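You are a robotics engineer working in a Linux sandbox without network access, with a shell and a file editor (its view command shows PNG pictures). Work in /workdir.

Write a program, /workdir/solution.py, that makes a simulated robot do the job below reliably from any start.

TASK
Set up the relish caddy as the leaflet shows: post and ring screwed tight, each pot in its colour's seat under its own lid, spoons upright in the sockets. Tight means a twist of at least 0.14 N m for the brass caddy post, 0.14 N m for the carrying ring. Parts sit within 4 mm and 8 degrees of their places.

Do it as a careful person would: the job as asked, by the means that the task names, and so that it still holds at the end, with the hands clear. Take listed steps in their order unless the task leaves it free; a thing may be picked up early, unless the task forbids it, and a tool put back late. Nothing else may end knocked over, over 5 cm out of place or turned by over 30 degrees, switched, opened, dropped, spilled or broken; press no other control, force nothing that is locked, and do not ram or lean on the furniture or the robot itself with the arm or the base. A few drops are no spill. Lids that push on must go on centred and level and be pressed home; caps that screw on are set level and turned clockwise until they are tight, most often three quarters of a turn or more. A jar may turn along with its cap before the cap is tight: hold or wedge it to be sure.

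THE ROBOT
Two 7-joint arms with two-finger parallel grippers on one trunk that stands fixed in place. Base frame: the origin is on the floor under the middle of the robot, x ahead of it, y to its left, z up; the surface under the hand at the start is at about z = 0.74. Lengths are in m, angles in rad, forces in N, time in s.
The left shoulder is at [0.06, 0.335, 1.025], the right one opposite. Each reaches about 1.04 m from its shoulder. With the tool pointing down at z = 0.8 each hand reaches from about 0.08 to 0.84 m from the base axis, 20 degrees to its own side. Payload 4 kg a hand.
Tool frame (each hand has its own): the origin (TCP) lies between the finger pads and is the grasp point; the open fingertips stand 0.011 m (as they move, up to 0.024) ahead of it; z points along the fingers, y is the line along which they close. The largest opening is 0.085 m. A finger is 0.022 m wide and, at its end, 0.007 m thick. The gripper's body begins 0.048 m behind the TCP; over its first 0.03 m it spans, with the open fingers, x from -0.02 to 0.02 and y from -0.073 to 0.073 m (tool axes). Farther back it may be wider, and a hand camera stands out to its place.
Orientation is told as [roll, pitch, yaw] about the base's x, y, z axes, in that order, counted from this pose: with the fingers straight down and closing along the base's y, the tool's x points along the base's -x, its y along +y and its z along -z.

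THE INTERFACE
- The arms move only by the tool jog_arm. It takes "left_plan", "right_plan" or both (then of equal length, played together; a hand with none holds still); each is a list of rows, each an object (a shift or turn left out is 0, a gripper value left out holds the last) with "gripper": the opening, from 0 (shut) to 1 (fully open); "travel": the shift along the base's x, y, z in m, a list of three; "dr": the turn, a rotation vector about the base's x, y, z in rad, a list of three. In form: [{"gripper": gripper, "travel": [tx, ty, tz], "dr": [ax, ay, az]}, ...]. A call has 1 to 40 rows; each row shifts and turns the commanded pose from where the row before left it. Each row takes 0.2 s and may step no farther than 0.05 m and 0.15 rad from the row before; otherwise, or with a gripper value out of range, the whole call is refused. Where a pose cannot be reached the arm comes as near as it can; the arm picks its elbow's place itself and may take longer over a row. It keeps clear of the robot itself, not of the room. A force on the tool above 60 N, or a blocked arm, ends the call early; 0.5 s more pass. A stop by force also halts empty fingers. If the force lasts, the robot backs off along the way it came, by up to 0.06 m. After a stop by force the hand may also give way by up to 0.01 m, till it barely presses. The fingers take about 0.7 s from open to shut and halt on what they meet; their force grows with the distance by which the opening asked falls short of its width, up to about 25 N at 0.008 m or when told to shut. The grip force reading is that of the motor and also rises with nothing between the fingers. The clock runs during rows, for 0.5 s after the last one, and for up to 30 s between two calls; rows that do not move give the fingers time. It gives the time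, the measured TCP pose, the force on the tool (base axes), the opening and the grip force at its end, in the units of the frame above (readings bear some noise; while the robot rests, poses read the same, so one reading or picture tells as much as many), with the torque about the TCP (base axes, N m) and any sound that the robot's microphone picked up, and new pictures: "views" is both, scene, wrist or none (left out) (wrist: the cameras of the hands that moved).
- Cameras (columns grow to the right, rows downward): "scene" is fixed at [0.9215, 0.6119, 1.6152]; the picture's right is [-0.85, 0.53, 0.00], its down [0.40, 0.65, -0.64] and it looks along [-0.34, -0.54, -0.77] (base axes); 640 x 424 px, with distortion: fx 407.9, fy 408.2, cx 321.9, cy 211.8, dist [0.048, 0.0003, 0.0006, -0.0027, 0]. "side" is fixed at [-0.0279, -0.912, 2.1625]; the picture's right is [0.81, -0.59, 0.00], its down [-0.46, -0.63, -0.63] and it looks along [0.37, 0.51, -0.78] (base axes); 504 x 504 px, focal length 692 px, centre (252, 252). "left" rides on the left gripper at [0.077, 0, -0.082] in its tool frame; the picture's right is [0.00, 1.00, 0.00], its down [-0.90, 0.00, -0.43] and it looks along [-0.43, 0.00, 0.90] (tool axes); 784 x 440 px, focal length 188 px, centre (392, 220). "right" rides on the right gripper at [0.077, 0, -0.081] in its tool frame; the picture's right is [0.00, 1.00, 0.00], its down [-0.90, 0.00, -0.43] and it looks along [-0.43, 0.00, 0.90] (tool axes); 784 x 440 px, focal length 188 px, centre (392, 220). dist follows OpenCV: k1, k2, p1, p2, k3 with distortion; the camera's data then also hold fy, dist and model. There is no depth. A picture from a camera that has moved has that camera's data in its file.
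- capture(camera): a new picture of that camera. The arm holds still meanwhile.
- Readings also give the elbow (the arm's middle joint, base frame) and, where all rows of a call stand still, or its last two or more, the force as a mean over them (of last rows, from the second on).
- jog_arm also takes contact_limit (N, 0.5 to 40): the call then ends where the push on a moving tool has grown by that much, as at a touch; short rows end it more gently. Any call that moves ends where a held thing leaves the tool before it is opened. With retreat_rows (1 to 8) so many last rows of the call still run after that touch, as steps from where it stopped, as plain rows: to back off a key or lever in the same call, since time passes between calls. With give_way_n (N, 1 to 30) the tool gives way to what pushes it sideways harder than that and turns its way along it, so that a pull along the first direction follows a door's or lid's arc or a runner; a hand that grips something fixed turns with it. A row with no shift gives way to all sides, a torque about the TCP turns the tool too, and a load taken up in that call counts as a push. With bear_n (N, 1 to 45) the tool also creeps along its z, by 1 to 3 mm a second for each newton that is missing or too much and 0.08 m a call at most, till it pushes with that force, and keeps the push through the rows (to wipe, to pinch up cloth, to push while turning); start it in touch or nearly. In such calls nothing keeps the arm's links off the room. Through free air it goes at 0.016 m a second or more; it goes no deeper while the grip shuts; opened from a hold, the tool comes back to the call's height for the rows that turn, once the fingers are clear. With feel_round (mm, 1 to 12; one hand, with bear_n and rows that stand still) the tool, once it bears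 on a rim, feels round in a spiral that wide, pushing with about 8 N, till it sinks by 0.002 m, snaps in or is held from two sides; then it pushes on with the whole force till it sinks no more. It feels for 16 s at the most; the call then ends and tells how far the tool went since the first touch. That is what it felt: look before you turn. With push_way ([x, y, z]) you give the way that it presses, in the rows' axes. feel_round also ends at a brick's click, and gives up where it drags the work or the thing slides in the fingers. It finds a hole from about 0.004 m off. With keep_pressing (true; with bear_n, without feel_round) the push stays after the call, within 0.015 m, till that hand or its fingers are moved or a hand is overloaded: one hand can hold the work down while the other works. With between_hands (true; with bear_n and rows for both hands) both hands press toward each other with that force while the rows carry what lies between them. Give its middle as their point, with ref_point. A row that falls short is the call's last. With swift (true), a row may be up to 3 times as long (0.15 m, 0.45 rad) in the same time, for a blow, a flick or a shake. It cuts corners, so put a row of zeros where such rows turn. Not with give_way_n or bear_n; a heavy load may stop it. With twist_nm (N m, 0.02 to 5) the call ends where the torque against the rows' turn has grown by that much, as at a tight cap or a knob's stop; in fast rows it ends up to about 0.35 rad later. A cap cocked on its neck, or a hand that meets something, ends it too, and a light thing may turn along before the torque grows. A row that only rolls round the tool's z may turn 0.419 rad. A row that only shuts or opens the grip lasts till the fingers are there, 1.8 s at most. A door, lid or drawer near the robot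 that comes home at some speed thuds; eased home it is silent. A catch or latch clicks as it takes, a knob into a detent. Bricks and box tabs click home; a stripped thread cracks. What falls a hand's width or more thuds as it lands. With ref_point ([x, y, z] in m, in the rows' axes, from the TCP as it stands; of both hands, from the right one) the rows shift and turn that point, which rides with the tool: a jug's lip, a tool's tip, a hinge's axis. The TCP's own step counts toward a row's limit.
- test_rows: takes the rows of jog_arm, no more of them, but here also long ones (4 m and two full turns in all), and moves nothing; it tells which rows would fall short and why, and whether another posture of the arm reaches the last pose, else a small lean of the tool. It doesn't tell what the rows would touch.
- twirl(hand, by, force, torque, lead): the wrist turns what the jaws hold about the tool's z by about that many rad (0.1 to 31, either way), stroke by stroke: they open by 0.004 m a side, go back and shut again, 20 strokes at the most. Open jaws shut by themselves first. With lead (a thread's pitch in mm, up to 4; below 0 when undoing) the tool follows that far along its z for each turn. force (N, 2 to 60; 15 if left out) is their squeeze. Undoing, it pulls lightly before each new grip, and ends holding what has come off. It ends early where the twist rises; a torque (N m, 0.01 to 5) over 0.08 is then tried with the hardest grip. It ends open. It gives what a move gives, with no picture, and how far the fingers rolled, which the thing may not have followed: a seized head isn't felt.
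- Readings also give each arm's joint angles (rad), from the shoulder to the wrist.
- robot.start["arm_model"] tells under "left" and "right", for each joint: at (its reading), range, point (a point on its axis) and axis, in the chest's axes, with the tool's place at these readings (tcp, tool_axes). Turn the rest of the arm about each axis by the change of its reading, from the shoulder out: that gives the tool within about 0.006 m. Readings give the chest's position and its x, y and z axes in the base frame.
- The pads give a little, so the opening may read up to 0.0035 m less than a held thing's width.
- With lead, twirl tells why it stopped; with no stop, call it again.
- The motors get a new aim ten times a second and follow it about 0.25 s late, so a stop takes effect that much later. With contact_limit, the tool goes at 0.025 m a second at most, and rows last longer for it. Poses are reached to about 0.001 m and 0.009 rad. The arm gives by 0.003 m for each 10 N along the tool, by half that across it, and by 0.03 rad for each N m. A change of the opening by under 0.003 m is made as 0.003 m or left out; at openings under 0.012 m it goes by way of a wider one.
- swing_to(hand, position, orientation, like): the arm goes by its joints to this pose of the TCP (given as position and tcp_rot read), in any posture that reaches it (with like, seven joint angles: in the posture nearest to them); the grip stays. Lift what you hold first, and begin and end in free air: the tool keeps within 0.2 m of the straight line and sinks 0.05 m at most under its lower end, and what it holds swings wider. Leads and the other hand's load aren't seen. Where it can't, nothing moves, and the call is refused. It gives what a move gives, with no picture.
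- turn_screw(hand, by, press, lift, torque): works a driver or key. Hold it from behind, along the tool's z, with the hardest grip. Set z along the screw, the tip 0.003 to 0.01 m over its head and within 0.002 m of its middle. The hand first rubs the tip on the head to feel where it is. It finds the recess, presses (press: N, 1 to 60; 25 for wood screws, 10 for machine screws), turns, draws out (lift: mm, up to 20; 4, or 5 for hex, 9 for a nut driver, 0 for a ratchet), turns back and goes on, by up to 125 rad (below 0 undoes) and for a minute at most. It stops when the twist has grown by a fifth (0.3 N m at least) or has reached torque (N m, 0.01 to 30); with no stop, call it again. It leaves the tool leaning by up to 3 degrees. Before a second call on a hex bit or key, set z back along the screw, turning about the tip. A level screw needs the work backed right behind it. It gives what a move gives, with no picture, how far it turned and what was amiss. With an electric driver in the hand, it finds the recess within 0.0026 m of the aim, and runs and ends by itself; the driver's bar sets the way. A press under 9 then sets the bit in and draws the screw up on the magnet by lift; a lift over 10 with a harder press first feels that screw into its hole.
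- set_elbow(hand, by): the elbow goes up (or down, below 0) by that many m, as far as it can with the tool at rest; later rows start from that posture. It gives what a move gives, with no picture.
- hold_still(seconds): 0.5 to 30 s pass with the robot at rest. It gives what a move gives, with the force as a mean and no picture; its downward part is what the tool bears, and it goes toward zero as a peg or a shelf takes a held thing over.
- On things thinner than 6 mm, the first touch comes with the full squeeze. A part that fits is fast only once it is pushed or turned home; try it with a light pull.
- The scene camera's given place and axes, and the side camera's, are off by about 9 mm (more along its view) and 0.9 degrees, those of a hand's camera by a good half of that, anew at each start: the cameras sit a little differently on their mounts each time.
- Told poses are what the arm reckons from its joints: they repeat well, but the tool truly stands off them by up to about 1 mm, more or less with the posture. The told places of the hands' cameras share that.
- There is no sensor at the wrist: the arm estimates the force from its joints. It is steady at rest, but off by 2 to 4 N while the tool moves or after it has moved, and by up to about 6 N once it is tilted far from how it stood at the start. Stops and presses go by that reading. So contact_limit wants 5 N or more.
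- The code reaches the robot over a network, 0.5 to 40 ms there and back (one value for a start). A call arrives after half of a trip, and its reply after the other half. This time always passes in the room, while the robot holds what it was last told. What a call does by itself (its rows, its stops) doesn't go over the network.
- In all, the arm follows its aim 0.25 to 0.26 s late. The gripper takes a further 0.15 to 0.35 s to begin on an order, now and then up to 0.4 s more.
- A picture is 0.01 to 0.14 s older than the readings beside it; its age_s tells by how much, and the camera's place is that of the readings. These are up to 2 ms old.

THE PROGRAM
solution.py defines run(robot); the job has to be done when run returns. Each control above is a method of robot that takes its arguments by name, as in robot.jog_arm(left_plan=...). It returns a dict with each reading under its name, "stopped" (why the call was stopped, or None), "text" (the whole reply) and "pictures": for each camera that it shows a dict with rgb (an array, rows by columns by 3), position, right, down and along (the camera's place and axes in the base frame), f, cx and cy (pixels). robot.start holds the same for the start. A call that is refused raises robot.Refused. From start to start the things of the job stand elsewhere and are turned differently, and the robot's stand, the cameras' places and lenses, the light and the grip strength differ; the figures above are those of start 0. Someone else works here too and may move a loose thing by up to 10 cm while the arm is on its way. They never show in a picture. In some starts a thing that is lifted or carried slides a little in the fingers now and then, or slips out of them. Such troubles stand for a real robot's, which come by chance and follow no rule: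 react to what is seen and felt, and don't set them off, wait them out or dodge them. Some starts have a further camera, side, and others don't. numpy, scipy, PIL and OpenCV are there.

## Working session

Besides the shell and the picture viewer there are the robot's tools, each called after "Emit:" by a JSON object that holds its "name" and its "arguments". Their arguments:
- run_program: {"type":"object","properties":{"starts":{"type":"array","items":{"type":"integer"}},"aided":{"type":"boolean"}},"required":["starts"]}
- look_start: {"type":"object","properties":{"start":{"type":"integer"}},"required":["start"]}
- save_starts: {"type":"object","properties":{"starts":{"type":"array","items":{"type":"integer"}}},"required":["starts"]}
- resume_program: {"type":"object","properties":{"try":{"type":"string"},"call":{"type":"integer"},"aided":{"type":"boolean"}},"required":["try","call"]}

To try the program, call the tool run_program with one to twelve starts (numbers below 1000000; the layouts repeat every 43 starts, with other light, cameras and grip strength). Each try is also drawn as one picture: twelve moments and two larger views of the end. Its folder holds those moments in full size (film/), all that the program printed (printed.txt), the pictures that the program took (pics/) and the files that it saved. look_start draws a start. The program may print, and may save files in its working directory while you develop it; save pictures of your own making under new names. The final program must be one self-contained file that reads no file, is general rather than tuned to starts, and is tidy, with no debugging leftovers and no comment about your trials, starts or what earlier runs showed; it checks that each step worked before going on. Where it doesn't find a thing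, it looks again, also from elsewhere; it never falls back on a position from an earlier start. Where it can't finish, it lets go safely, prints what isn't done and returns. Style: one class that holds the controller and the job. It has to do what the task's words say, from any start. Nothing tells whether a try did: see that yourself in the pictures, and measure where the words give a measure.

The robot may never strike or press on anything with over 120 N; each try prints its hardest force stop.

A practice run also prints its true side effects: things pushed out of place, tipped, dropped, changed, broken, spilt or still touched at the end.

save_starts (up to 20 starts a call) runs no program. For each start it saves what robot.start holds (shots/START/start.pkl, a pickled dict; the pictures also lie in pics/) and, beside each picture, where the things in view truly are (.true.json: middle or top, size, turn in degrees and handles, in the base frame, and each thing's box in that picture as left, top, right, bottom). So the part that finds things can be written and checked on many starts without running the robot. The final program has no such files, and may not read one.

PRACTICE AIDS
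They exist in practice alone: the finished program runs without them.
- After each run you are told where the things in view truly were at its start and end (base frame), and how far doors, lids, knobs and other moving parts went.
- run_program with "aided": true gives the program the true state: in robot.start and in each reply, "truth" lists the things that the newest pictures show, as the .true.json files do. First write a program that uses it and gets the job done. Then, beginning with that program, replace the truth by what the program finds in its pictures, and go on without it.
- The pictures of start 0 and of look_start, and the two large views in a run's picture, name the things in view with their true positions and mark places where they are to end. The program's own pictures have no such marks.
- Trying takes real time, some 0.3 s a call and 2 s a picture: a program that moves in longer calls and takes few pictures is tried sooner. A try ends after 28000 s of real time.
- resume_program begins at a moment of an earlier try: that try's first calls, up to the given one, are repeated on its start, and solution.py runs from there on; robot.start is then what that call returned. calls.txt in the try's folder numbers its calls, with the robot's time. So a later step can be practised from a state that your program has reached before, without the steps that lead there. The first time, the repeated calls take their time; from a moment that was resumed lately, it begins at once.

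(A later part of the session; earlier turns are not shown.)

```bash
cd /workdir; cat tmp/vis.py
```

```text
from types import SimpleNamespace as Record

import cv2
import numpy as np
from scipy.spatial.transform import Rotation

UP = np.array([0.0, 0.0, 1.0])
TABLE = 0.740
TRAY = 0.744
SEAT_RADIUS = 0.060
SOCKET_RADIUS = 0.084
RACK_HOLES = (-90, -30, 30, 90)
COLOURS = ('yellow', 'blue', 'red', 'green')
MOUNT_PLACE = np.array([0.077, 0.0, -0.081])
MOUNT_AXES = Rotation.from_euler('zyx', [90, -25.36, 0], degrees=True).as_matrix()


def turn(vector):
    return Rotation.from_rotvec(vector).as_matrix()


def spin(degrees):
    return turn(UP * np.radians(degrees))


def way(degrees):
    return spin(degrees)[:, 0]


def reach_of_tips(opening):
    """How far the fingertips stand ahead of the TCP."""
    return 0.024 - 0.0572 + np.sqrt(0.0572 ** 2 - (opening / 2 - 0.005) ** 2)


def cone(z0, r0, z1, r1, marks=0, at=(0, 0, 0), flat=1.0):
    """A solid piece round an upright axis; marks is the number of samples on each outline."""
    return np.diag([1.0, flat, z1 - z0]), np.add(at, UP * z0), r0, r1, marks


def rod(a, b, radius):
    """A round piece from a to b in the x-z plane."""
    along = np.subtract(b, a)
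    across = np.cross([0, 1, 0], along) / np.linalg.norm(along)
    return np.c_[across, [0, 1, 0], along], np.array(a), radius, radius, 1


def circle(z, radius, count=None, at=(0, 0, 0)):
    count = count or int(np.clip(radius * 1.3, 8, 56))
    angle = np.arange(count) * 2 * np.pi / count
    return np.c_[radius * np.cos(angle), radius * np.sin(angle), np.full(count, z)] + at


def model(cones, rims, tints):
    """Packs a part's solid pieces, sharp rims and coloured spots, given in mm."""
    frame, origin, r0, r1, marks = (np.array(column) for column in zip(*cones))
    return Record(
        frame=frame * 1e-3, inverse=np.linalg.inv(frame * 1e-3), origin=origin * 1e-3, r0=r0, r1=r1,
        marked=np.repeat(np.arange(len(cones)), marks),
        share=np.concatenate([(np.arange(n) + 0.5) / max(n, 1) for n in marks]),
        rim=np.vstack(rims) * 1e-3,
        rim_way=np.vstack([np.roll(rim, -1, 0) - np.roll(rim, 1, 0) for rim in rims]),
        tints=[(name, np.array(spots) * 1e-3) for name, spots in tints])


def foot_model():
    return model(
        [cone(0, 68.5, 7.7, 69.6), cone(7.7, 69, 13.5, 24), cone(13.5, 24, 20.3, 22), cone(20.3, 6.6, 55.5, 6.6, 10),
         cone(55.5, 2.4, 66, 2.4, 4)],
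        [circle(0, 68.5), circle(7.7, 69.6), circle(20.3, 22, 12), circle(55.5, 6.6)],
        [('grey', np.vstack([circle(8, 60, 12), circle(10, 36, 6)]))])


def turntable_model():
    cones = [cone(0, 97.4, 7.7, 97.7), cone(7.7, 14, 35, 14, 4)]
    rims = [circle(0.5, 97.4), circle(7.7, 97.7), circle(35, 14), circle(35, 7)]
    tints = []
    for k, colour in enumerate(COLOURS):
        seat, socket = 1e3 * SEAT_RADIUS * way(45 + 90 * k), 1e3 * SOCKET_RADIUS * way(90 * k)
        cones += [cone(7.7, 29, 17.6, 29.6, at=seat), cone(7.7, 7, 29.7, 7, 4, socket)]
        rims += [circle(8, 29, 24, seat), circle(17.6, 29.6, 24, seat), circle(17.6, 26.1, 16, seat),
                 circle(29.7, 7, 10, socket), circle(29.7, 3.8, 8, socket)]
        tints.append((colour, circle(16, 17, 5, seat)))
    return model(cones, rims, tints)


def socket_model():
    return model([cone(7.7, 7, 29.7, 7, 8)], [circle(29.7, 7, 20), circle(29.7, 3.8, 14)], [('yellow', circle(29.7, 5.5))])


def post_model():
    return model(
        [cone(0, 10, 14.7, 10, 4), cone(14.7, 5.2, 57.8, 5.2, 10), cone(57.8, 13, 71.5, 13, 5),
         cone(71.5, 5.3, 84.7, 5.3, 3), cone(84.7, 2.5, 94, 2.5, 3)],
        [circle(0.7, 10), circle(14.7, 10), circle(57.8, 13), circle(71.5, 13), circle(84.7, 5.3)],
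        [('yellow', np.vstack([circle(7, 6, 4), circle(63, 8, 4), np.outer([25, 35, 45, 78], UP)]))])


def ring_model():
    loop = circle(0, 19.1, 24)[:, [0, 2, 1]] + 33.8 * UP
    return model(
        [cone(0, 7.8, 13, 7.8, 4)] + [rod(a, b, 2.8) for a, b in zip(loop, np.roll(loop, -1, 0))],
        [circle(0.4, 7.8), circle(13, 7.8)],
        [('yellow', np.vstack([circle(6, 4, 4), loop[::2]]))])


def pot_model(colour):
    return model(
        [cone(0, 24, 2.3, 25), cone(2.3, 25.3, 45, 24.9, 9), cone(45, 24.9, 55, 23.2)],
        [circle(2.3, 25), circle(55, 23.2), circle(55, 18.8)],
        [(colour, np.vstack([circle(54, 21, 10), circle(10, 10, 3)]))])


def lid_model(colour):
    return model(
        [cone(0, 18.5, 6.6, 18.5), cone(6.6, 24.8, 10, 24.7), cone(10, 24.7, 15, 7), cone(15, 7, 20, 7),
         cone(20, 8.8, 28, 8.8, 3), cone(28, 8.8, 29.6, 7.7)],
        [circle(6.6, 24.8), circle(10, 24.7), circle(29.6, 7.7)],
        [(colour, np.vstack([circle(10, 19, 10), circle(25, 4, 3)]))])


def spoon_pieces(buried, x):
    angle = np.linspace(0.1, np.pi - 0.1, 9)
    bowl = np.c_[84.7 - 14.4 * np.cos(angle), 10.5 * np.sin(angle)]
    return ([cone(buried, 2.9, 70.3, 2.9, int(68 - buried) // 3, (x, 0, 0))]
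            + [cone(*a, *b, 2, (x, -1.6, 0), 0.28) for a, b in zip(bowl, bowl[1:])])


def spoon_model(buried=0.0):
    """A spoon whose handle is out of sight up to the given height."""
    return model(spoon_pieces(buried, 0), [circle(buried + 0.3, 2.9, 12)], [('grey', np.outer([79, 84, 89], UP))])


def rack_model(spoons=()):
    """The wooden rack, with spoons at the given places along it."""
    corners = np.array([[-115, -12, 22], [115, -12, 22], [115, 12, 22], [-115, 12, 22], [-115, -12, 22]])
    rim = np.vstack([np.linspace(a, b, int(np.linalg.norm(b - a) / 5), False) for a, b in zip(corners, corners[1:])])
    cones = [cone(0, 12, 21.6, 12, at=(x, 0, 0)) for x in np.linspace(-104, 104, 19)]
    return model(cones + [piece for x in spoons for piece in spoon_pieces(22, x)], [rim],
                 [('grey', [[x, 0, z] for x in RACK_HOLES for z in (80, 88)])])


def outline(shape, eye):
    """Points and tangents of the edges that an eye would see, all in the part's frame."""
    k = shape.marked
    local = np.einsum('nij,nj->ni', shape.inverse[k], eye - shape.origin[k])
    slope = shape.r1[k] - shape.r0[k]
    cosine = (shape.r0[k] + slope * local[:, 2]) / np.hypot(local[:, 0], local[:, 1]).clip(1e-6)
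    seen = np.abs(cosine) < 0.95
    points, tangents = [shape.rim], [shape.rim_way]
    for side in (-1, 1):
        angle = np.arctan2(local[:, 1], local[:, 0]) + side * np.arccos(cosine.clip(-1, 1))
        out = np.c_[np.cos(angle), np.sin(angle), 0 * angle]
        point = out * (shape.r0[k] + slope * shape.share)[:, None] + np.outer(shape.share, UP)
        points.append((np.einsum('nij,nj->ni', shape.frame[k], point) + shape.origin[k])[seen])
        tangents.append(np.einsum('nij,nj->ni', shape.frame[k], out * slope[:, None] + UP)[seen])
    tangents = np.vstack(tangents)
    return np.vstack(points), tangents / np.linalg.norm(tangents, axis=1, keepdims=True)


def hidden(points, eye, part):
    """Which points the part hides from the eye."""
    shape = part.shape
    start = np.einsum('nij,mnj->mni', shape.inverse, ((points - part.p) @ part.R)[:, None] - shape.origin)
    ray = np.einsum('nij,nj->ni', shape.inverse, (eye - part.p) @ part.R - shape.origin) - start
    skin = 2e-4 * np.linalg.norm(shape.inverse[:, 2], axis=1)
    ends = (np.stack([skin, 1 - skin])[:, None] - start[..., 2]) / (ray[..., 2] + 1e-12)
    first, last = ends.min(0).clip(0, 1), ends.max(0).clip(0, 1)
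    nearest = -(start[..., :2] * ray[..., :2]).sum(2) / (ray[..., :2] ** 2).sum(2).clip(1e-12)
    inside = np.zeros(first.shape, bool)
    for t in (first, last, nearest.clip(first, last)):
        q = start + ray * t[..., None]
        inside |= np.hypot(q[..., 0], q[..., 1]) < shape.r0 + (shape.r1 - shape.r0) * q[..., 2] - 0.35
    return (inside & (first < last)).any(1)


def finger_hulls(opening):
    """Corner points of convex pieces that enclose the fingers, in the tool's frame."""
    tip, half = reach_of_tips(opening), opening / 2
    levels = [(tip, 0.011, half, half + 0.007), (tip - 0.035, 0.012, half, half + 0.012),
              (tip - 0.045, 0.019, half - 0.002, half + 0.029), (-0.078, 0.020, 0.004, 0.058 + 0.35 * half)]
    return [np.array([[x, side * y, z] for z, wide, inner, outer in pair for x in (-wide, wide) for y in (inner, outer)])
            for side in (-1, 1) for pair in zip(levels, levels[1:])]


def ramp(value, low, high):
    return np.clip((value - low) / (high - low), 0, 1)


def tint_maps(image):
    """Likelihood of each paint at each pixel; the green table top serves as the colour reference."""
    log = np.log(cv2.GaussianBlur(image, (0, 0), 0.9) + 3)
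    chroma = log[..., [0, 2]] - log[..., 1:2]
    upper = chroma[:240:3, ::3].reshape(-1, 2)
    upper = upper[upper[:, 0] < -0.05]
    centre = np.array([-0.2, -0.17])
    for radius in (0.25, 0.12, 0.06, 0.06):
        near = upper[np.linalg.norm(upper - centre, axis=1) < radius]
        centre = np.median(near, 0) if len(near) > 500 else centre
    red, blue = np.moveaxis(chroma - centre - [0.22, 0.08], 2, 0)
    hue, depth = np.degrees(np.arctan2(blue, red)), np.hypot(red, blue)

    def paint(middle, spread, least):
        return ramp(np.abs(hue - middle), spread + 15, spread) * ramp(depth, least, least + 0.15)

    return {'red': paint(-8, 17, 0.25), 'yellow': paint(-72, 15, 0.28), 'blue': paint(118, 30, 0.15),
            'green': paint(-128, 15, 0.27), 'grey': ramp(depth, 0.24, 0.12) * ramp(red, -0.16, -0.08)}


def edge_maps(image):
    """Strength of edges for each of eight directions of their normal."""
    dx, dy = (cv2.Scharr(image, -1, *order) / 32 for order in ((1, 0), (0, 1)))
    xx, xy, yy = (cv2.GaussianBlur((a * b).sum(2), (0, 0), 0.6) for a, b in ((dx, dx), (dx, dy), (dy, dy)))
    size = np.sqrt(xx + yy) + 1e-3
    strength = size ** 2 / (size ** 2 + 4.5 ** 2)
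    for angle in np.arange(8) * np.pi / 8:
        c, s = float(np.cos(angle)), float(np.sin(angle))
        yield strength * ((c * c * xx + 2 * c * s * xy + s * s * yy) / size ** 2).clip(0, 1) ** 3


def camera(view):
    """Place and axes of a view's camera, with the present calibration of its mount."""
    return view.p + view.R @ view.mount.p, view.R @ view.mount.R


def project(view, points):
    eye, axes = camera(view)
    q = (points - eye) @ axes
    return q[..., :2] / q[..., 2:].clip(0.01) * view.f + view.centre


def as_bytes(shares):
    return np.uint8(255.0 * np.asarray(shares))


def make_view(picture, tcp, mount):
    """Prepares a hand camera's picture, without the lowest rows, which show only the gripper."""
    image = cv2.GaussianBlur(picture['rgb'][:356].astype(np.float32), (0, 0), 0.6)
    axes = Rotation.from_matrix(np.c_[picture['right'], picture['down'], picture['along']]).as_matrix()
    edges = [as_bytes(strength) for strength in edge_maps(image)]
    return Record(
        p=tcp, R=axes @ MOUNT_AXES.T, mount=mount, f=picture['f'], centre=np.array([picture['cx'], picture['cy']]),
        image=image, tints={name: as_bytes(tint) for name, tint in tint_maps(image).items()}, edges=np.array(edges),
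        soft_edges=np.array([cv2.GaussianBlur(cv2.dilate(e, np.ones((3, 3))), (0, 0), 0.8) for e in edges]),
        blind=np.pad(np.zeros(np.subtract(image.shape[:2], 8), bool), 4, constant_values=True))


def blank_out_fingers(view, p, R, opening, margin):
    mask = np.zeros(view.blind.shape, np.uint8)
    for hull in finger_hulls(opening):
        cv2.fillConvexPoly(mask, cv2.convexHull(np.int32(np.round(project(view, p + hull @ R.T)))), 1)
    view.blind |= cv2.dilate(mask, np.ones((margin, margin), np.uint8)) > 0


def cells(view, pixels):
    """Row and column of the pixels; those outside the picture fall on its blind border."""
    rows, columns = view.blind.shape
    return (pixels[..., 1] + 0.5).astype(int).clip(0, rows - 1), (pixels[..., 0] + 0.5).astype(int).clip(0, columns - 1)


def visible_edges(view, part, others=()):
    """The part's edge points that should show: in its own frame, as pixels, and their normals."""
    eye = camera(view)[0]
    local, tangents = outline(part.shape, (eye - part.p) @ part.R)
    points = part.p + local @ part.R.T
    keep = ~hidden(points, eye, part)
    for other in others:
        if other is not part:
            keep[keep] = ~hidden(points[keep], eye, other)
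    pixels = project(view, points[keep])
    along = project(view, points[keep] + 1e-4 * tangents[keep] @ part.R.T) - pixels
    along /= np.linalg.norm(along, axis=1, keepdims=True).clip(1e-9)
    return local[keep], pixels, np.c_[along[:, 1], -along[:, 0]]


def direction_bins(normals):
    return np.round(np.arctan2(normals[:, 1], normals[:, 0]) * 8 / np.pi).astype(int) % 8


def nearest_edges(view, pixels, normals, width):
    """Offset along each normal to the likeliest edge within width pixels, and that edge's contrast."""
    steps = np.arange(-width - 1, width + 1.01, 0.25)
    line = pixels[:, None] + normals[:, None] * steps[:, None]
    profile = sum(cv2.remap(view.image, np.float32(line + side * normals[:, None, ::-1] * [-1, 1]), None,
                            cv2.INTER_CUBIC, borderMode=cv2.BORDER_REPLICATE) for side in (-0.7, 0, 0.7)) / 3
    slope, steps = np.linalg.norm(profile[:, 4:] - profile[:, :-4], axis=2), steps[2:-2]
    peak = (slope[:, 1:-1] >= slope[:, 2:]) & (slope[:, 1:-1] > slope[:, :-2])
    merit = peak * np.sqrt(slope[:, 1:-1]) * np.exp(-(steps[1:-1] / width) ** 2)
    best = merit.argmax(1) + 1
    before, top, after = (slope[np.arange(len(best)), best + k] for k in (-1, 0, 1))
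    offset = steps[best] + 0.125 * (before - after) / np.minimum(before - 2 * top + after, -1e-6)
    return np.where(peak.any(1), offset, 0), top * peak.any(1)


def edge_equations(view, part, seed, others, width, axes, pivot):
    """Misfit of the edges found near the seed's, with its change by the part's and the mount's pose."""
    local, pixels, normals = visible_edges(view, seed, others)
    shown = ~view.blind[cells(view, pixels)]
    if not shown.any():
        return np.zeros(0), np.zeros(0), np.zeros((0, 6)), np.zeros((0, 6))
    local, pixels, normals = local[shown], pixels[shown], normals[shown]
    offset, contrast = nearest_edges(view, pixels, normals, width)
    points = part.p + local @ part.R.T
    misfit = ((project(view, points) - pixels) * normals).sum(1) - offset
    eye, frame = camera(view)
    q = (points - eye) @ frame
    slope = np.c_[normals, -(normals * q[:, :2]).sum(1) / q[:, 2]] * view.f / q[:, 2:] @ frame.T
    return (misfit, ramp(contrast, 3, 15), np.c_[slope @ axes, np.cross(points - pivot, slope) @ axes],
            -np.c_[slope @ view.R, np.cross(points - eye, slope) @ view.R])


def fit(parts, views, slack, others=(), widths=(4, 3, 2, 1.5, 1.5), about=None, mount_slack=(0,) * 6, seeds=None):
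    """Moves the parts, and the camera's mount if it has slack, till their edges lie on those seen.

    slack is the expected error along and round the base's axes, or those of the pose `about`.
    seeds holds, for each view, copies of the parts as they appear in that view alone.
    """
    sigma = np.r_[np.tile(slack, len(parts)), mount_slack]
    total = np.zeros(len(sigma))
    mount = views[0].mount
    axes = about[1] if about else np.eye(3)
    for width in widths:
        misfits, weights, slopes = [], [], []
        for v, view in enumerate(views):
            for k, part in enumerate(parts):
                seed = seeds[v][k] if seeds else part
                if seed is None:
                    continue
                misfit, weight, by_part, by_mount = edge_equations(
                    view, part, seed, () if seeds else others, width, axes, about[0] if about else part.p)
                slope = np.zeros((len(misfit), len(sigma)))
                slope[:, 6 * k:6 * k + 6], slope[:, -6:] = by_part, by_mount
                misfits.append(misfit), weights.append(weight), slopes.append(slope * sigma)
        misfit, weight, slope = np.concatenate(misfits), np.concatenate(weights), np.vstack(slopes)
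        step = np.zeros(len(sigma))
        for scale in ((30, 3, 1, 0.5) if seeds else (width, width / 3, width / 5, width / 5)):
            trust = weight / (1 + ((misfit + slope @ step) / scale) ** 2)
            step = -np.linalg.solve(slope.T * trust @ slope + np.eye(len(sigma)), slope.T @ (trust * misfit) + total)
        total, seeds = total + step, None
        moves = (step * sigma).reshape(-1, 2, 3)
        for part, (shift, twist) in zip(parts, moves):
            pivot, rotation = about[0] if about else part.p, turn(axes @ twist)
            part.p, part.R = pivot + rotation @ (part.p - pivot) + axes @ shift, rotation @ part.R
        mount.p, mount.R = mount.p + moves[-1, 0], turn(moves[-1, 1]) @ mount.R


def tint_score(view, part, shifts):
    """How well the part's colours show for each shift of it, and the share of its spots in view."""
    score, count, total = np.zeros(len(shifts)), np.zeros(len(shifts)), 0
    for name, spots in part.shape.tints:
        where = cells(view, project(view, part.p + spots @ part.R.T + shifts[:, None]))
        shown = ~view.blind[where]
        score += (view.tints[name][where] * shown).sum(1) / 255
        count += shown.sum(1)
        total += len(spots)
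    return (score + 0.4) / (count + 0.5), count / total


def rough_score(views, part, shifts):
    """A tolerant measure of how well edges and colours agree with the views, for each shift of the part."""
    score, weight = np.zeros(len(shifts)), np.zeros(len(shifts))
    for view in views:
        local, _, normals = visible_edges(view, part)
        every = slice(None, None, len(local) // 100 + 1)
        where = cells(view, project(view, part.p + local[every] @ part.R.T + shifts[:, None]))
        shown = ~view.blind[where]
        strength = (view.soft_edges[(direction_bins(normals[every]), *where)] * shown).mean(1) / 255
        score += strength * (0.3 + tint_score(view, part, shifts)[0])
        weight += shown.mean(1)
    return score / (weight + 0.3)


def support(views, part, others=()):
    """How much of the part's edges and colours the views confirm, and the largest share of it in view."""
    sums, most = np.zeros(3), 0.0
    for view in views:
        _, pixels, normals = visible_edges(view, part, others)
        shown = ~view.blind[cells(view, pixels)]
        if shown.sum() < 8:
            continue
        share = shown.sum() / len(visible_edges(view, part)[0])
        pixels, normals = pixels[shown], normals[shown]
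        offset, _ = nearest_edges(view, pixels, normals, 1.5)
        strength = view.edges[(direction_bins(normals), *cells(view, pixels + normals * offset[:, None]))]
        edges = np.mean(strength * ramp(np.abs(offset), 1.6, 0.6)) / 255
        sums += share * np.array([edges, tint_score(view, part, np.zeros((1, 3)))[0][0], 1])
        most = max(most, share)
    edges, tint = sums[:2] / max(sums[2], 1e-6)
    return Record(edges=edges, tint=tint, share=most, merit=edges * ramp(tint, -0.1, 0.7) * ramp(most, 0.05, 0.3))


def lattice(half, step, first=(1, 0, 0), second=(0, 1, 0)):
    """Shifts on a square grid in the plane of two directions."""
    ticks = np.arange(-round(half / step), round(half / step) + 1) * step
    return (ticks[:, None, None] * np.array(first) + ticks[:, None] * np.array(second)).reshape(-1, 3)


def candidates(shape, views, poses, shifts, count, taken=()):
    """The likeliest distinct poses of a part, among the given poses with each of the shifts, off the places taken."""
    found = []
    for p, R in poses:
        part = Record(shape=shape, p=p, R=R)
        tints, shares = np.array([tint_score(view, part, shifts[::3]) for view in views]).transpose(1, 0, 2)
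        if ((tints * shares).sum(0) / shares.sum(0).clip(0.3)).max() > 0.3 or len(poses) == 1:
            score = rough_score(views, part, shifts)
            for place in taken:
                score[np.linalg.norm((p + shifts - place)[:, :2], axis=1) < 0.015] = 0
            found.append((score.max(), p + shifts[score.argmax()], R))
    chosen = []
    for _, p, R in sorted(found, key=lambda entry: -entry[0]):
        if len(chosen) < count and all(np.linalg.norm(p - c.p) > 0.006 or np.abs(R - c.R).max() > 0.2 for c in chosen):
            chosen.append(Record(shape=shape, p=p, R=R))
    return chosen


def distance(points, part):
    """The least distance from the points to the part."""
    shape = part.shape
    q = np.einsum('nij,mnj->mni', shape.inverse, ((points - part.p) @ part.R)[:, None] - shape.origin)
    radial = 1e-3 * (np.hypot(q[..., 0], q[..., 1]) - shape.r0 - (shape.r1 - shape.r0) * q[..., 2].clip(0, 1))
    axial = np.maximum(-q[..., 2], q[..., 2] - 1) * np.linalg.norm(shape.frame[:, :, 2], axis=1)
    return (np.hypot(radial.clip(0), axial.clip(0)) + np.maximum(radial, axial).clip(None, 0)).min()


def hand_points(opening):
    """Points on the fingers, the gripper's body and the camera, in the tool's frame."""
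    points = []
    for hull in finger_hulls(opening):
        corners = hull.reshape(2, 2, 2, 3)
        corners = np.concatenate([corners, corners.mean(1, keepdims=True)], 1)
        points += [(corners[0] + t * (corners[1] - corners[0])).reshape(-1, 3) for t in np.linspace(0, 1, 5)]
    points += [circle(z, 0.045, 12) for z in (-0.085, -0.12, -0.16)]
    points += [MOUNT_PLACE + [x, y, z] for x in (-0.02, 0.015) for y in (-0.025, 0, 0.025) for z in (-0.025, 0.005)]
    points.append([[x, y, -0.048] for x in (-0.02, 0.02) for y in (-0.02, 0, 0.02)])
    return np.vstack(points)
```

```bash
cd /workdir; sed -n 1,420p tmp/job.py
```

```text
SHOULDER = {'left': np.array([0.06, 0.335, 1.025]), 'right': np.array([0.06, -0.335, 1.025])}
OTHER = {'left': 'right', 'right': 'left'}
ELBOW_UP = {'left': [0.0, 0.6, -0.6, 1.3, 0.3, 1.4, 2.5], 'right': [-0.6, 0.6, -1.4, 1.4, 0.6, 1.6, 2.4]}
LEAST_YAW = {'left': -25, 'right': -275}
REST = {'left': ([0.40, 0.46, 1.0], 30), 'right': ([0.42, -0.36, 1.0], 0)}
STATIONS = {'left': [(0.66, 0.22), (0.66, 0.48), (0.60, 0.02), (0.54, 0.34), (0.54, 0.60), (0.50, 0.14)],
            'right': [(0.66, -0.34), (0.64, -0.10), (0.56, 0.08), (0.54, -0.22), (0.60, -0.50), (0.50, -0.02)]}
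WRIST, ARM = 0.3095, 0.728
NUDGES = [(0, 0), (0, 0), (1.3, 0), (-1.3, 0), (0, 1.3), (0, -1.3), (0, 0), (2.2, 1.2), (-2.2, -1.2), (-1.2, 2.2), (1.2, -2.2)]
PITCH, THREAD_TURNS, TWIST = 0.001, 4, 0.22


def kind(hand, spot, depth, width, play, tilt, top, period, seat, lead, least=0.45):
    """How a sort of part is handled; lengths in mm, angles in degrees.

    spot: height of the grasp on the part; depth: how far the fingertips pass it; width: the part's width there;
    play: extra opening; tilt: lean of the tool; period: turn after which the part looks the same (0: any);
    seat: height of its base over the table when set in; lead: the way it goes down into its place;
    least: the edge support at which it counts as seen.
    """
    lengths = dict(spot=spot, depth=depth, width=width, play=play, top=top, seat=seat, lead=lead)
    return Record(hand=hand, tilt=tilt, period=period, least=least, **{k: v * 1e-3 for k, v in lengths.items()})


FOOT = kind('left', 44, 12, 13, 24, 0, 67, 0, 0, 0)
TURNTABLE = kind('left', 24, 12, 28, 16, 0, 35, 360, 20, 47, 0.36)
POST = kind('left', 64.5, 14, 26, 16, 0, 94, 0, 60, 7)
RING = kind('left', 34, 9, 5.5, 26, 0, 56, 180, 145, 5)
POT = kind('right', 38, 13, 50, 13, 30, 55, 0, 28, 10)
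LID = kind('right', 25, 5, 18, 16, 30, 30, 0, 76.5, 7)
SPOON = kind('right', 46, 8, 6, 28, 40, 98, 360, 28, 22, 0.36)
RACK = kind('right', 0, 0, 0, 0, 0, 22, 360, 0, 0, 0.38)


def attitude(yaw, tilt=0.0):
    """The tool's axes when it heads toward yaw and its fingers lean forward by tilt."""
    return spin(yaw) @ turn([0, -np.radians(tilt), 0]) @ np.diag([-1.0, 1.0, -1.0])


def rotation_vector(R):
    return Rotation.from_matrix(R).as_rotvec()


def bearing(vector):
    return np.degrees(np.arctan2(vector[1], vector[0]))


def wrap(degrees, period=360):
    return (degrees + period / 2) % period - period / 2


def yaw_of(hand, R):
    """The tool's heading, counted through the range that this hand's wrist can turn."""
    return (bearing(R[:, 1]) - 90 - LEAST_YAW[hand]) % 360 + LEAST_YAW[hand]


def righting(axis):
    """The least rotation that stands the axis upright."""
    normal = np.cross(axis, UP)
    return turn(normal / max(np.linalg.norm(normal), 1e-9) * np.arccos(np.clip(axis[2], -1, 1)))


def at_height(p, z):
    return np.array([p[0], p[1], z])


def line(hand, start, end, step):
    """Poses from start to end, turning the way round that the wrist allows."""
    (p, R), (q, Q) = start, end
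    first, last = yaw_of(hand, R), yaw_of(hand, Q)
    lean = rotation_vector(spin(-last) @ Q @ (spin(-first) @ R).T)
    angle = np.radians(abs(last - first)) + np.linalg.norm(lean)
    count = int(max(1, np.ceil(np.linalg.norm(q - p) / step), np.ceil(angle / 0.14)))
    return [(p + t * (q - p), spin(first + t * (last - first)) @ turn(t * lean) @ spin(-first) @ R)
            for t in np.arange(1, count + 1) / count]


def within_reach(hand, p, R):
    return np.linalg.norm(p - WRIST * R[:, 2] - SHOULDER[hand]) < ARM


def grasp_pose(part, yaw, tilt):
    sort, R = part.kind, attitude(yaw, tilt)
    return part.p + sort.spot * part.R[:, 2] - R[:, 2] * (reach_of_tips(sort.width) - sort.depth), R


class RelishCaddy:
    """Assembles the caddy: the left hand builds the stand, the right hand loads it."""

    def __init__(self, robot):
        self.robot = robot
        self.now = robot.start
        self.aim = {hand: self.pose(hand) for hand in SHOULDER}
        self.mounts = {hand: Record(p=MOUNT_PLACE, R=MOUNT_AXES, margin=17) for hand in SHOULDER}
        self.load = {hand: None for hand in SHOULDER}
        self.parts = []
        self.foot = self.add('foot', FOOT, foot_model())
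        self.turntable = self.add('turntable', TURNTABLE, turntable_model())
        self.post = self.add('post', POST, post_model())
        self.ring = self.add('ring', RING, ring_model())
        self.pots = [self.add(f'{colour} pot', POT, pot_model(colour)) for colour in COLOURS]
        self.lids = [self.add(f'{colour} lid', LID, lid_model(colour)) for colour in COLOURS]
        self.spoons = [self.add(f'spoon {k + 1}', SPOON, spoon_model(22.3)) for k in range(4)]
        self.rack = self.add('spoon rack', RACK, rack_model(RACK_HOLES))
        for k, (pot, lid) in enumerate(zip(self.pots, self.lids)):
            pot.berth = lid.berth = SEAT_RADIUS * way(45 + 90 * k)

    def add(self, name, sort, shape):
        part = Record(name=name, kind=sort, shape=shape, p=None, R=np.eye(3), berth=np.zeros(3), mounted=False, done=False)
        self.parts.append(part)
        return part

    # Moving

    def pose(self, hand):
        R = Rotation.from_euler('xyz', self.now[f'{hand}_tcp_rot']).as_matrix() @ attitude(0)
        return np.array(self.now[f'{hand}_position']), R

    def opening(self, hand):
        return self.now[f'{hand}_opening']

    def note(self, hand, reply, follow_tool):
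        """Takes in a reply. The record of the commanded pose is drawn toward the measured one."""
        self.now = reply
        (p, R), (q, Q) = self.aim[hand], self.pose(hand)
        share = 1.0 if follow_tool else 0.5
        self.aim[hand] = p + share * (q - p), turn(share * rotation_vector(Q @ R.T)) @ R
        load = self.load[hand]
        if load:
            load.part.p, load.part.R = q + Q @ load.p, Q @ load.R

    def follow(self, hand, poses, opening=None, **limits):
        """Runs through the poses, one row each. Tells whether the tool got to the end."""
        for first in range(0, len(poses), 40):
            rows, (p, R) = [], self.aim[hand]
            for q, Q in poses[first:first + 40]:
                shift, twist = np.round(q - p, 4), np.round(rotation_vector(Q @ R.T), 4)
                rows.append({'travel': shift.tolist(), 'dr': twist.tolist()})
                p, R = p + shift, turn(twist) @ R
            if opening is not None:
                rows[0]['gripper'] = float(np.clip(opening / 0.085, 0, 1))
            reply = self.robot.jog_arm(**{f'{hand}_plan': rows}, **limits)
            self.aim[hand] = p, R
            short = bool(reply['stopped']) or np.linalg.norm(reply[f'{hand}_position'] - p) > 0.008
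            self.note(hand, reply, short or 'bear_n' in limits)
            if short:
                return False
        return True

    def move(self, hand, p, R=None, step=0.03, **options):
        end = np.array(p), self.aim[hand][1] if R is None else R
        return self.follow(hand, line(hand, self.aim[hand], end, step), **options)

    def shift(self, hand, by, **options):
        return self.move(hand, self.aim[hand][0] + by, **options)

    def grip(self, hand, opening):
        self.follow(hand, [self.aim[hand]], opening)

    def clearance(self, hand, poses, opening, spare=()):
        """Least distance of the hand and its load from the known parts, and their lowest point."""
        local, load = hand_points(opening), self.load[hand]
        if load:
            body = load.p + outline(load.part.shape, np.ones(3))[0][::3] @ load.R.T
            local = np.vstack([local, body, body - 0.012 * load.R[:, 2]])
            spare = [*spare, load.part]
        points = np.vstack([p + local @ R.T for p, R in poses])
        gaps = [0.05]
        for part in self.known():
            near = points[np.linalg.norm(points - part.p, axis=1) < 0.125]
            if len(near) and not any(part is other for other in spare):
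                gaps.append(distance(near, part))
        return min(gaps), points[:, 2].min()

    def travel(self, hand, p, R, opening=None):
        """Goes up, across and down, as low as clears the parts."""
        start, S = self.aim[hand]
        wide = max(self.opening(hand), opening or 0)
        for z in np.arange(max(start[2], p[2]), 1.1, 0.008):
            over = at_height(start, z), S
            gap, lowest = self.clearance(hand, line(hand, over, (at_height(p, z), R), 0.012), wide)
            if gap > 0.009 and lowest > TRAY + (0.052 if self.load[hand] else 0.064):
                break
        pace = 0.025 if self.load[hand] else 0.04
        poses = []
        for a, b in ((start, S), over), (over, (at_height(p, z), R)), ((at_height(p, z), R), (np.array(p), R)):
            if np.linalg.norm(a[0] - b[0]) + np.abs(a[1] - b[1]).max() > 1e-4:
                poses += line(hand, a, b, pace) + [b]
        return self.follow(hand, poses, opening)

    def rest(self, hand):
        place, yaw = REST[hand]
        self.travel(hand, np.array(place), attitude(yaw))

    def take_up_posture(self, hand):
        """Brings an arm whose wrist is wound the other way round into the usual posture."""
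        if self.now[f'{hand}_joint angles'][6] < 0:
            place = REST[hand][0][:2] + [1.05]
            self.note(hand, self.robot.swing_to(hand=hand, position=place, orientation=[0, 0, 0], like=ELBOW_UP[hand]), True)

    # Looking

    def known(self, but=None):
        return [part for part in self.parts if part.p is not None and part is not but]

    def look(self, hand):
        picture = self.robot.capture(camera=hand)['pictures'][hand]
        view = make_view(picture, self.pose(hand)[0], self.mounts[hand])
        blank_out_fingers(view, view.p, view.R, self.opening(hand), view.mount.margin)
        return view

    def look_from(self, hand, p, R):
        self.travel(hand, np.array(p), R, None if self.load[hand] else 0)
        return self.look(hand)

    def side_pose(self, hand, point, back=0.0):
        """A pose from which the idle hand sees a point from its own side, its camera above its fingers."""
        azimuth = 130 if hand == 'left' else -130
        R = attitude(azimuth, -45)
        p = point + (0.165 + back) * way(azimuth) + 0.095 * UP - R @ MOUNT_PLACE
        while self.clearance(hand, [(p, R)], 0)[0] < 0.02 or p[2] < TRAY + 0.09:
            p = p + 0.004 * UP
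        return p, R

    def look_across(self, hand, point):
        """A view of what the hand holds, taken by the other hand."""
        view = self.look_from(OTHER[hand], *self.side_pose(OTHER[hand], point))
        blank_out_fingers(view, *self.pose(hand), self.opening(hand), 3)
        return view

    def look_from_station(self, hand, place):
        return self.look_from(hand, [*place, 0.96], attitude(20 if hand == 'left' else -5))

    def best_match(self, part, views, poses, shifts, slack, count, **options):
        """Fits the likeliest candidates to the views and gives the one that is best confirmed."""
        others = self.known(part)
        best = Record(score=Record(merit=0.0))
        twins = [other.p for other in others if other.kind is part.kind]
        for guess in candidates(part.shape, views, poses, shifts, count, twins):
            fit([guess], views, slack, others, **options)
            guess.score = support(views, guess, others)
            if guess.score.merit > best.score.merit:
                best = guess
        return best

    def adopt(self, part, match):
        """Takes over a match's pose if it is good enough; what rides on the turntable goes along with it."""
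        if match.score.merit < part.kind.least:
            return False
        if part is self.turntable and part.mounted:
            change = match.R @ part.R.T
            for rider in self.pots + self.lids + self.spoons:
                if rider.mounted:
                    rider.p, rider.R = match.p + change @ (rider.p - part.p), change @ rider.R
            for other in self.foot, self.post, self.ring:
                if other.mounted:
                    other.p = other.p + match.p - part.p
        part.p, part.R = match.p, match.R
        return True

    def track(self, views, part, half=0.008, rise=0.0):
        """Measures a part that stands about where it is thought to be."""
        turns = (-12, -8, -4, 0, 4, 8, 12) if part.kind.period else (0,)
        slack = [0.01, 0.01, rise, 0, 0, 0.2 * bool(part.kind.period)]
        poses = [(part.p, spin(angle) @ part.R) for angle in turns]
        return self.adopt(part, self.best_match(part, views, poses, lattice(half, 0.001), slack, 2))

    def seen_in_place(self, part, view, tolerance):
        """Tells whether a view shows the part where it is thought to be."""
        lean = 0.03 * (part.kind is SPOON)
        slack = [0.003, 0.003, 0, lean, lean, 0.2 * bool(part.kind.period)]
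        match = self.best_match(part, [view], [(part.p, part.R)], lattice(0.003, 0.001), slack, 1)
        self.report(part, match)
        return match.score.merit > 0.75 * part.kind.least and np.linalg.norm(match.p - part.p) < tolerance

    def seek(self, views, part, centre, half):
        """Searches a rectangle for a part that stands upright."""
        step = 0.003 if part.kind is TURNTABLE else 0.002
        shifts, tile = lattice(11 * step, step), 23 * step
        xs, ys = (c + tile * (np.arange(n) - (n - 1) / 2) for c, n in zip(centre, np.ceil(2 * np.array(half) / tile)))
        z = part.p[2] if part.mounted else TABLE if part.kind is FOOT else TRAY
        turns = range(0, part.kind.period or 1, 4 if part.kind is RACK else 10 if part.kind is TURNTABLE else 30)
        poses = [(np.array([x, y, z]), spin(angle)) for x in xs for y in ys for angle in turns]
        slack = [0.01, 0.01, 0.005, 0, 0, 0.2 * bool(part.kind.period)]
        match = self.best_match(part, views, poses, shifts, slack, 8)
        if match.score.merit < part.kind.least:
            return False
        if views[0].mount.margin < 10:
            slack[2] = 0
            heights = [z] if part.mounted else [TABLE, TRAY]
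            match = max((self.best_match(part, views, [(at_height(match.p, height), match.R)], lattice(0.01, 0.001), slack, 1)
                         for height in heights), key=lambda found: found.score.merit)
        else:
            match.p = at_height(match.p, z)
        return self.adopt(part, match)

    def survey(self, hand, parts, views):
        """Looks over this hand's side of the table, from more and more places, till the parts are found."""
        centre = 0.62, 0.30 if hand == 'left' else -0.16
        for count, place in enumerate(STATIONS[hand]):
            views.append(self.look_from_station(hand, place))
            if count:
                parts = [part for part in parts if not self.seek(views[-2:], part, centre, (0.21, 0.40))]
                if not parts:
                    return
        raise RuntimeError('could not find: ' + ', '.join(part.name for part in parts))

    def calibrate(self, hand, parts, views):
        """Finds how the camera truly sits on the hand, from views of the same parts at different headings."""
        mount, seeds = self.mounts[hand], []
        for view in views:
            seeds.append([])
            for part in parts:
                slack = [0.01, 0.01, 0.008, 0.02, 0.02, 0.1 * bool(part.kind.period)]
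                seed = self.best_match(part, [view], [(part.p, part.R)], lattice(0.026, 0.002), slack, 1,
                                       widths=(5, 4, 3, 2, 1.5))
                seeds[-1].append(seed if seed.score.merit > 0.45 and seed.score.share > 0.6 else None)
        if sum(any(row) for row in seeds) < len(views) - 1:
            return False
        fit(parts, views, [0.02, 0.02, 0, 0, 0, 0.1], parts, (2, 2, 2, 1.5, 1.5, 1.5),
            mount_slack=[0.006] * 3 + [0.01] * 3, seeds=seeds)
        mount.margin = 7
        return np.median([support(views, part, parts).edges for part in parts]) > 0.45

    def get_to_know(self, hand, parts, hub, poses):
        """Finds this hand's parts and calibrates its camera on them."""
        for _ in range(3):
            self.mounts[hand] = Record(p=MOUNT_PLACE, R=MOUNT_AXES, margin=17)
            views = []
            self.survey(hand, parts, views)
            middle = np.mean([part.p for part in hub], 0)
            views += [self.look_from(hand, middle + offset, attitude(yaw, tilt)) for offset, yaw, tilt in poses]
            if self.calibrate(hand, parts, views):
                return views
        raise RuntimeError(f'the {hand} camera could not be calibrated')

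    def find_spoons(self, views):
        """Finds the rack of spoons, which stands behind the pots."""
        rack, middle = self.rack, np.median([pot.p for pot in self.pots], 0)
        for side in (0.0, -0.08, 0.08):
            if self.seek(views, rack, middle[:2] + [0.08, 0], (0.045, 0.09)):
                rack.shape, rack.mounted, rack.done = rack_model(), True, True
                for spoon, x in zip(self.spoons, RACK_HOLES):
                    spoon.p, spoon.R = rack.p + 1e-3 * x * rack.R[:, 0], rack.R
                return
            views = [self.look_from('right', middle + [0.07, side + y, 0.15], attitude(0, 30)) for y in (-0.06, 0.06)]
        raise RuntimeError('could not find the spoons')

    def find_again(self, hand, part, view):
        """Finds a part that is no longer where it was: in the view at hand, from higher up, then anywhere."""
        last = part.p
        if part.kind is not SPOON and self.seek([view], part, last[:2], (0.12, 0.12)):
            return
        tilt = 15 if hand == 'right' else 0
        views = []
        for side in (-0.05, 0.05):
            place, R = at_height(last + [0.03, side, 0], 0.97), attitude(20 if hand == 'left' else 0, tilt)
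            while not within_reach(hand, place, R):
                place[:2] += 0.02 * (SHOULDER[hand] - place)[:2]
            views.append(self.look_from(hand, place, R))
        if not self.seek(views, part, last[:2], (0.16, 0.16)):
            self.survey(hand, [part], [])

    def check_neighbours(self, view, part):
        """Notices loose parts nearby that have been moved."""
        for other in self.known(part):
            if not other.mounted and other.kind is not SPOON and np.linalg.norm(other.p - part.p) < 0.2:
                score = support([view], other, self.known())
                if score.share > 0.7 and score.tint < 0.6:
                    self.seek([view], other, other.p[:2], (0.12, 0.12))

    def measure_load(self, hand, views):
        """Measures how the held part sits between the fingers, where it may have slid or swung."""
        load, (p, R) = self.load[hand], self.pose(hand)
        part = load.part
        pivot = part.p + part.kind.spot * part.R[:, 2]
        swings = [turn(np.radians(angle) * R[:, 1]) for angle in (0, -5, 5, -10, 10, -16, 16)]
        poses = [(pivot + swing @ (part.p - pivot), swing @ part.R) for swing in swings]
        slack = [0.003, 0.001, 0.003, 0.004, 0.04, 0.05 * bool(part.kind.period)]
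        kept = self.best_match(part, views, poses[:1], np.zeros((1, 3)), slack, 1, about=(p, R))
        slid = self.best_match(part, views, poses, lattice(0.012, 0.001, R[:, 0], R[:, 2]) - 0.008 * UP, slack, 4, about=(p, R))
        self.adopt(part, slid if slid.score.merit > kept.score.merit + 0.02 else kept)
        load.p, load.R = (part.p - p) @ R, R.T @ part.R

    # Handling

    def choose_grasp(self, part):
        """The heading and lean at which the hand can take the part with room to spare."""
        sort, hand = part.kind, part.kind.hand
        own = bearing(part.R[:, 0])
        if sort is RING:
            yaws = [(own - 30) % 180 + 30]
        elif sort is TURNTABLE:
            yaws = [(own - 15) % 90 + 15]
        elif hand == 'left':
            yaws = [30, 60, 90, 120, 150, 180]
        else:
            yaws = [0, 10, -10, 20, -20, 30, -30, 45, -45, 60, -60, 75, -75]
        options = []
        for tilt in (sort.tilt, 15, 30) if sort is FOOT else (sort.tilt,):
            for yaw in yaws:
                p, R = grasp_pose(part, yaw, tilt)
                if within_reach(hand, p + 0.02 * UP, R):
                    gap, _ = self.clearance(hand, [(p + z * UP, R) for z in (0, 0.012, 0.025)], sort.width + sort.play, [part])
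                    options.append((min(gap, 0.004), -len(options), yaw, tilt))
        if not options:
            raise RuntimeError(f'the {part.name} is out of reach')
        return max(options)[2:]

    def holding(self, hand, part):
        return abs(self.opening(hand) - part.kind.width) < 0.0035

    def pick(self, part):
        """Takes hold of a standing part, looking again above it and with the fingers round it."""
        sort, hand = part.kind, part.kind.hand
        hover = UP * (sort.top - sort.spot + sort.depth + 0.022)
        for _ in range(6):
            yaw, tilt = self.choose_grasp(part)
            planned, R = grasp_pose(part, yaw, tilt)
            self.travel(hand, planned + hover, R, sort.width + sort.play)
```

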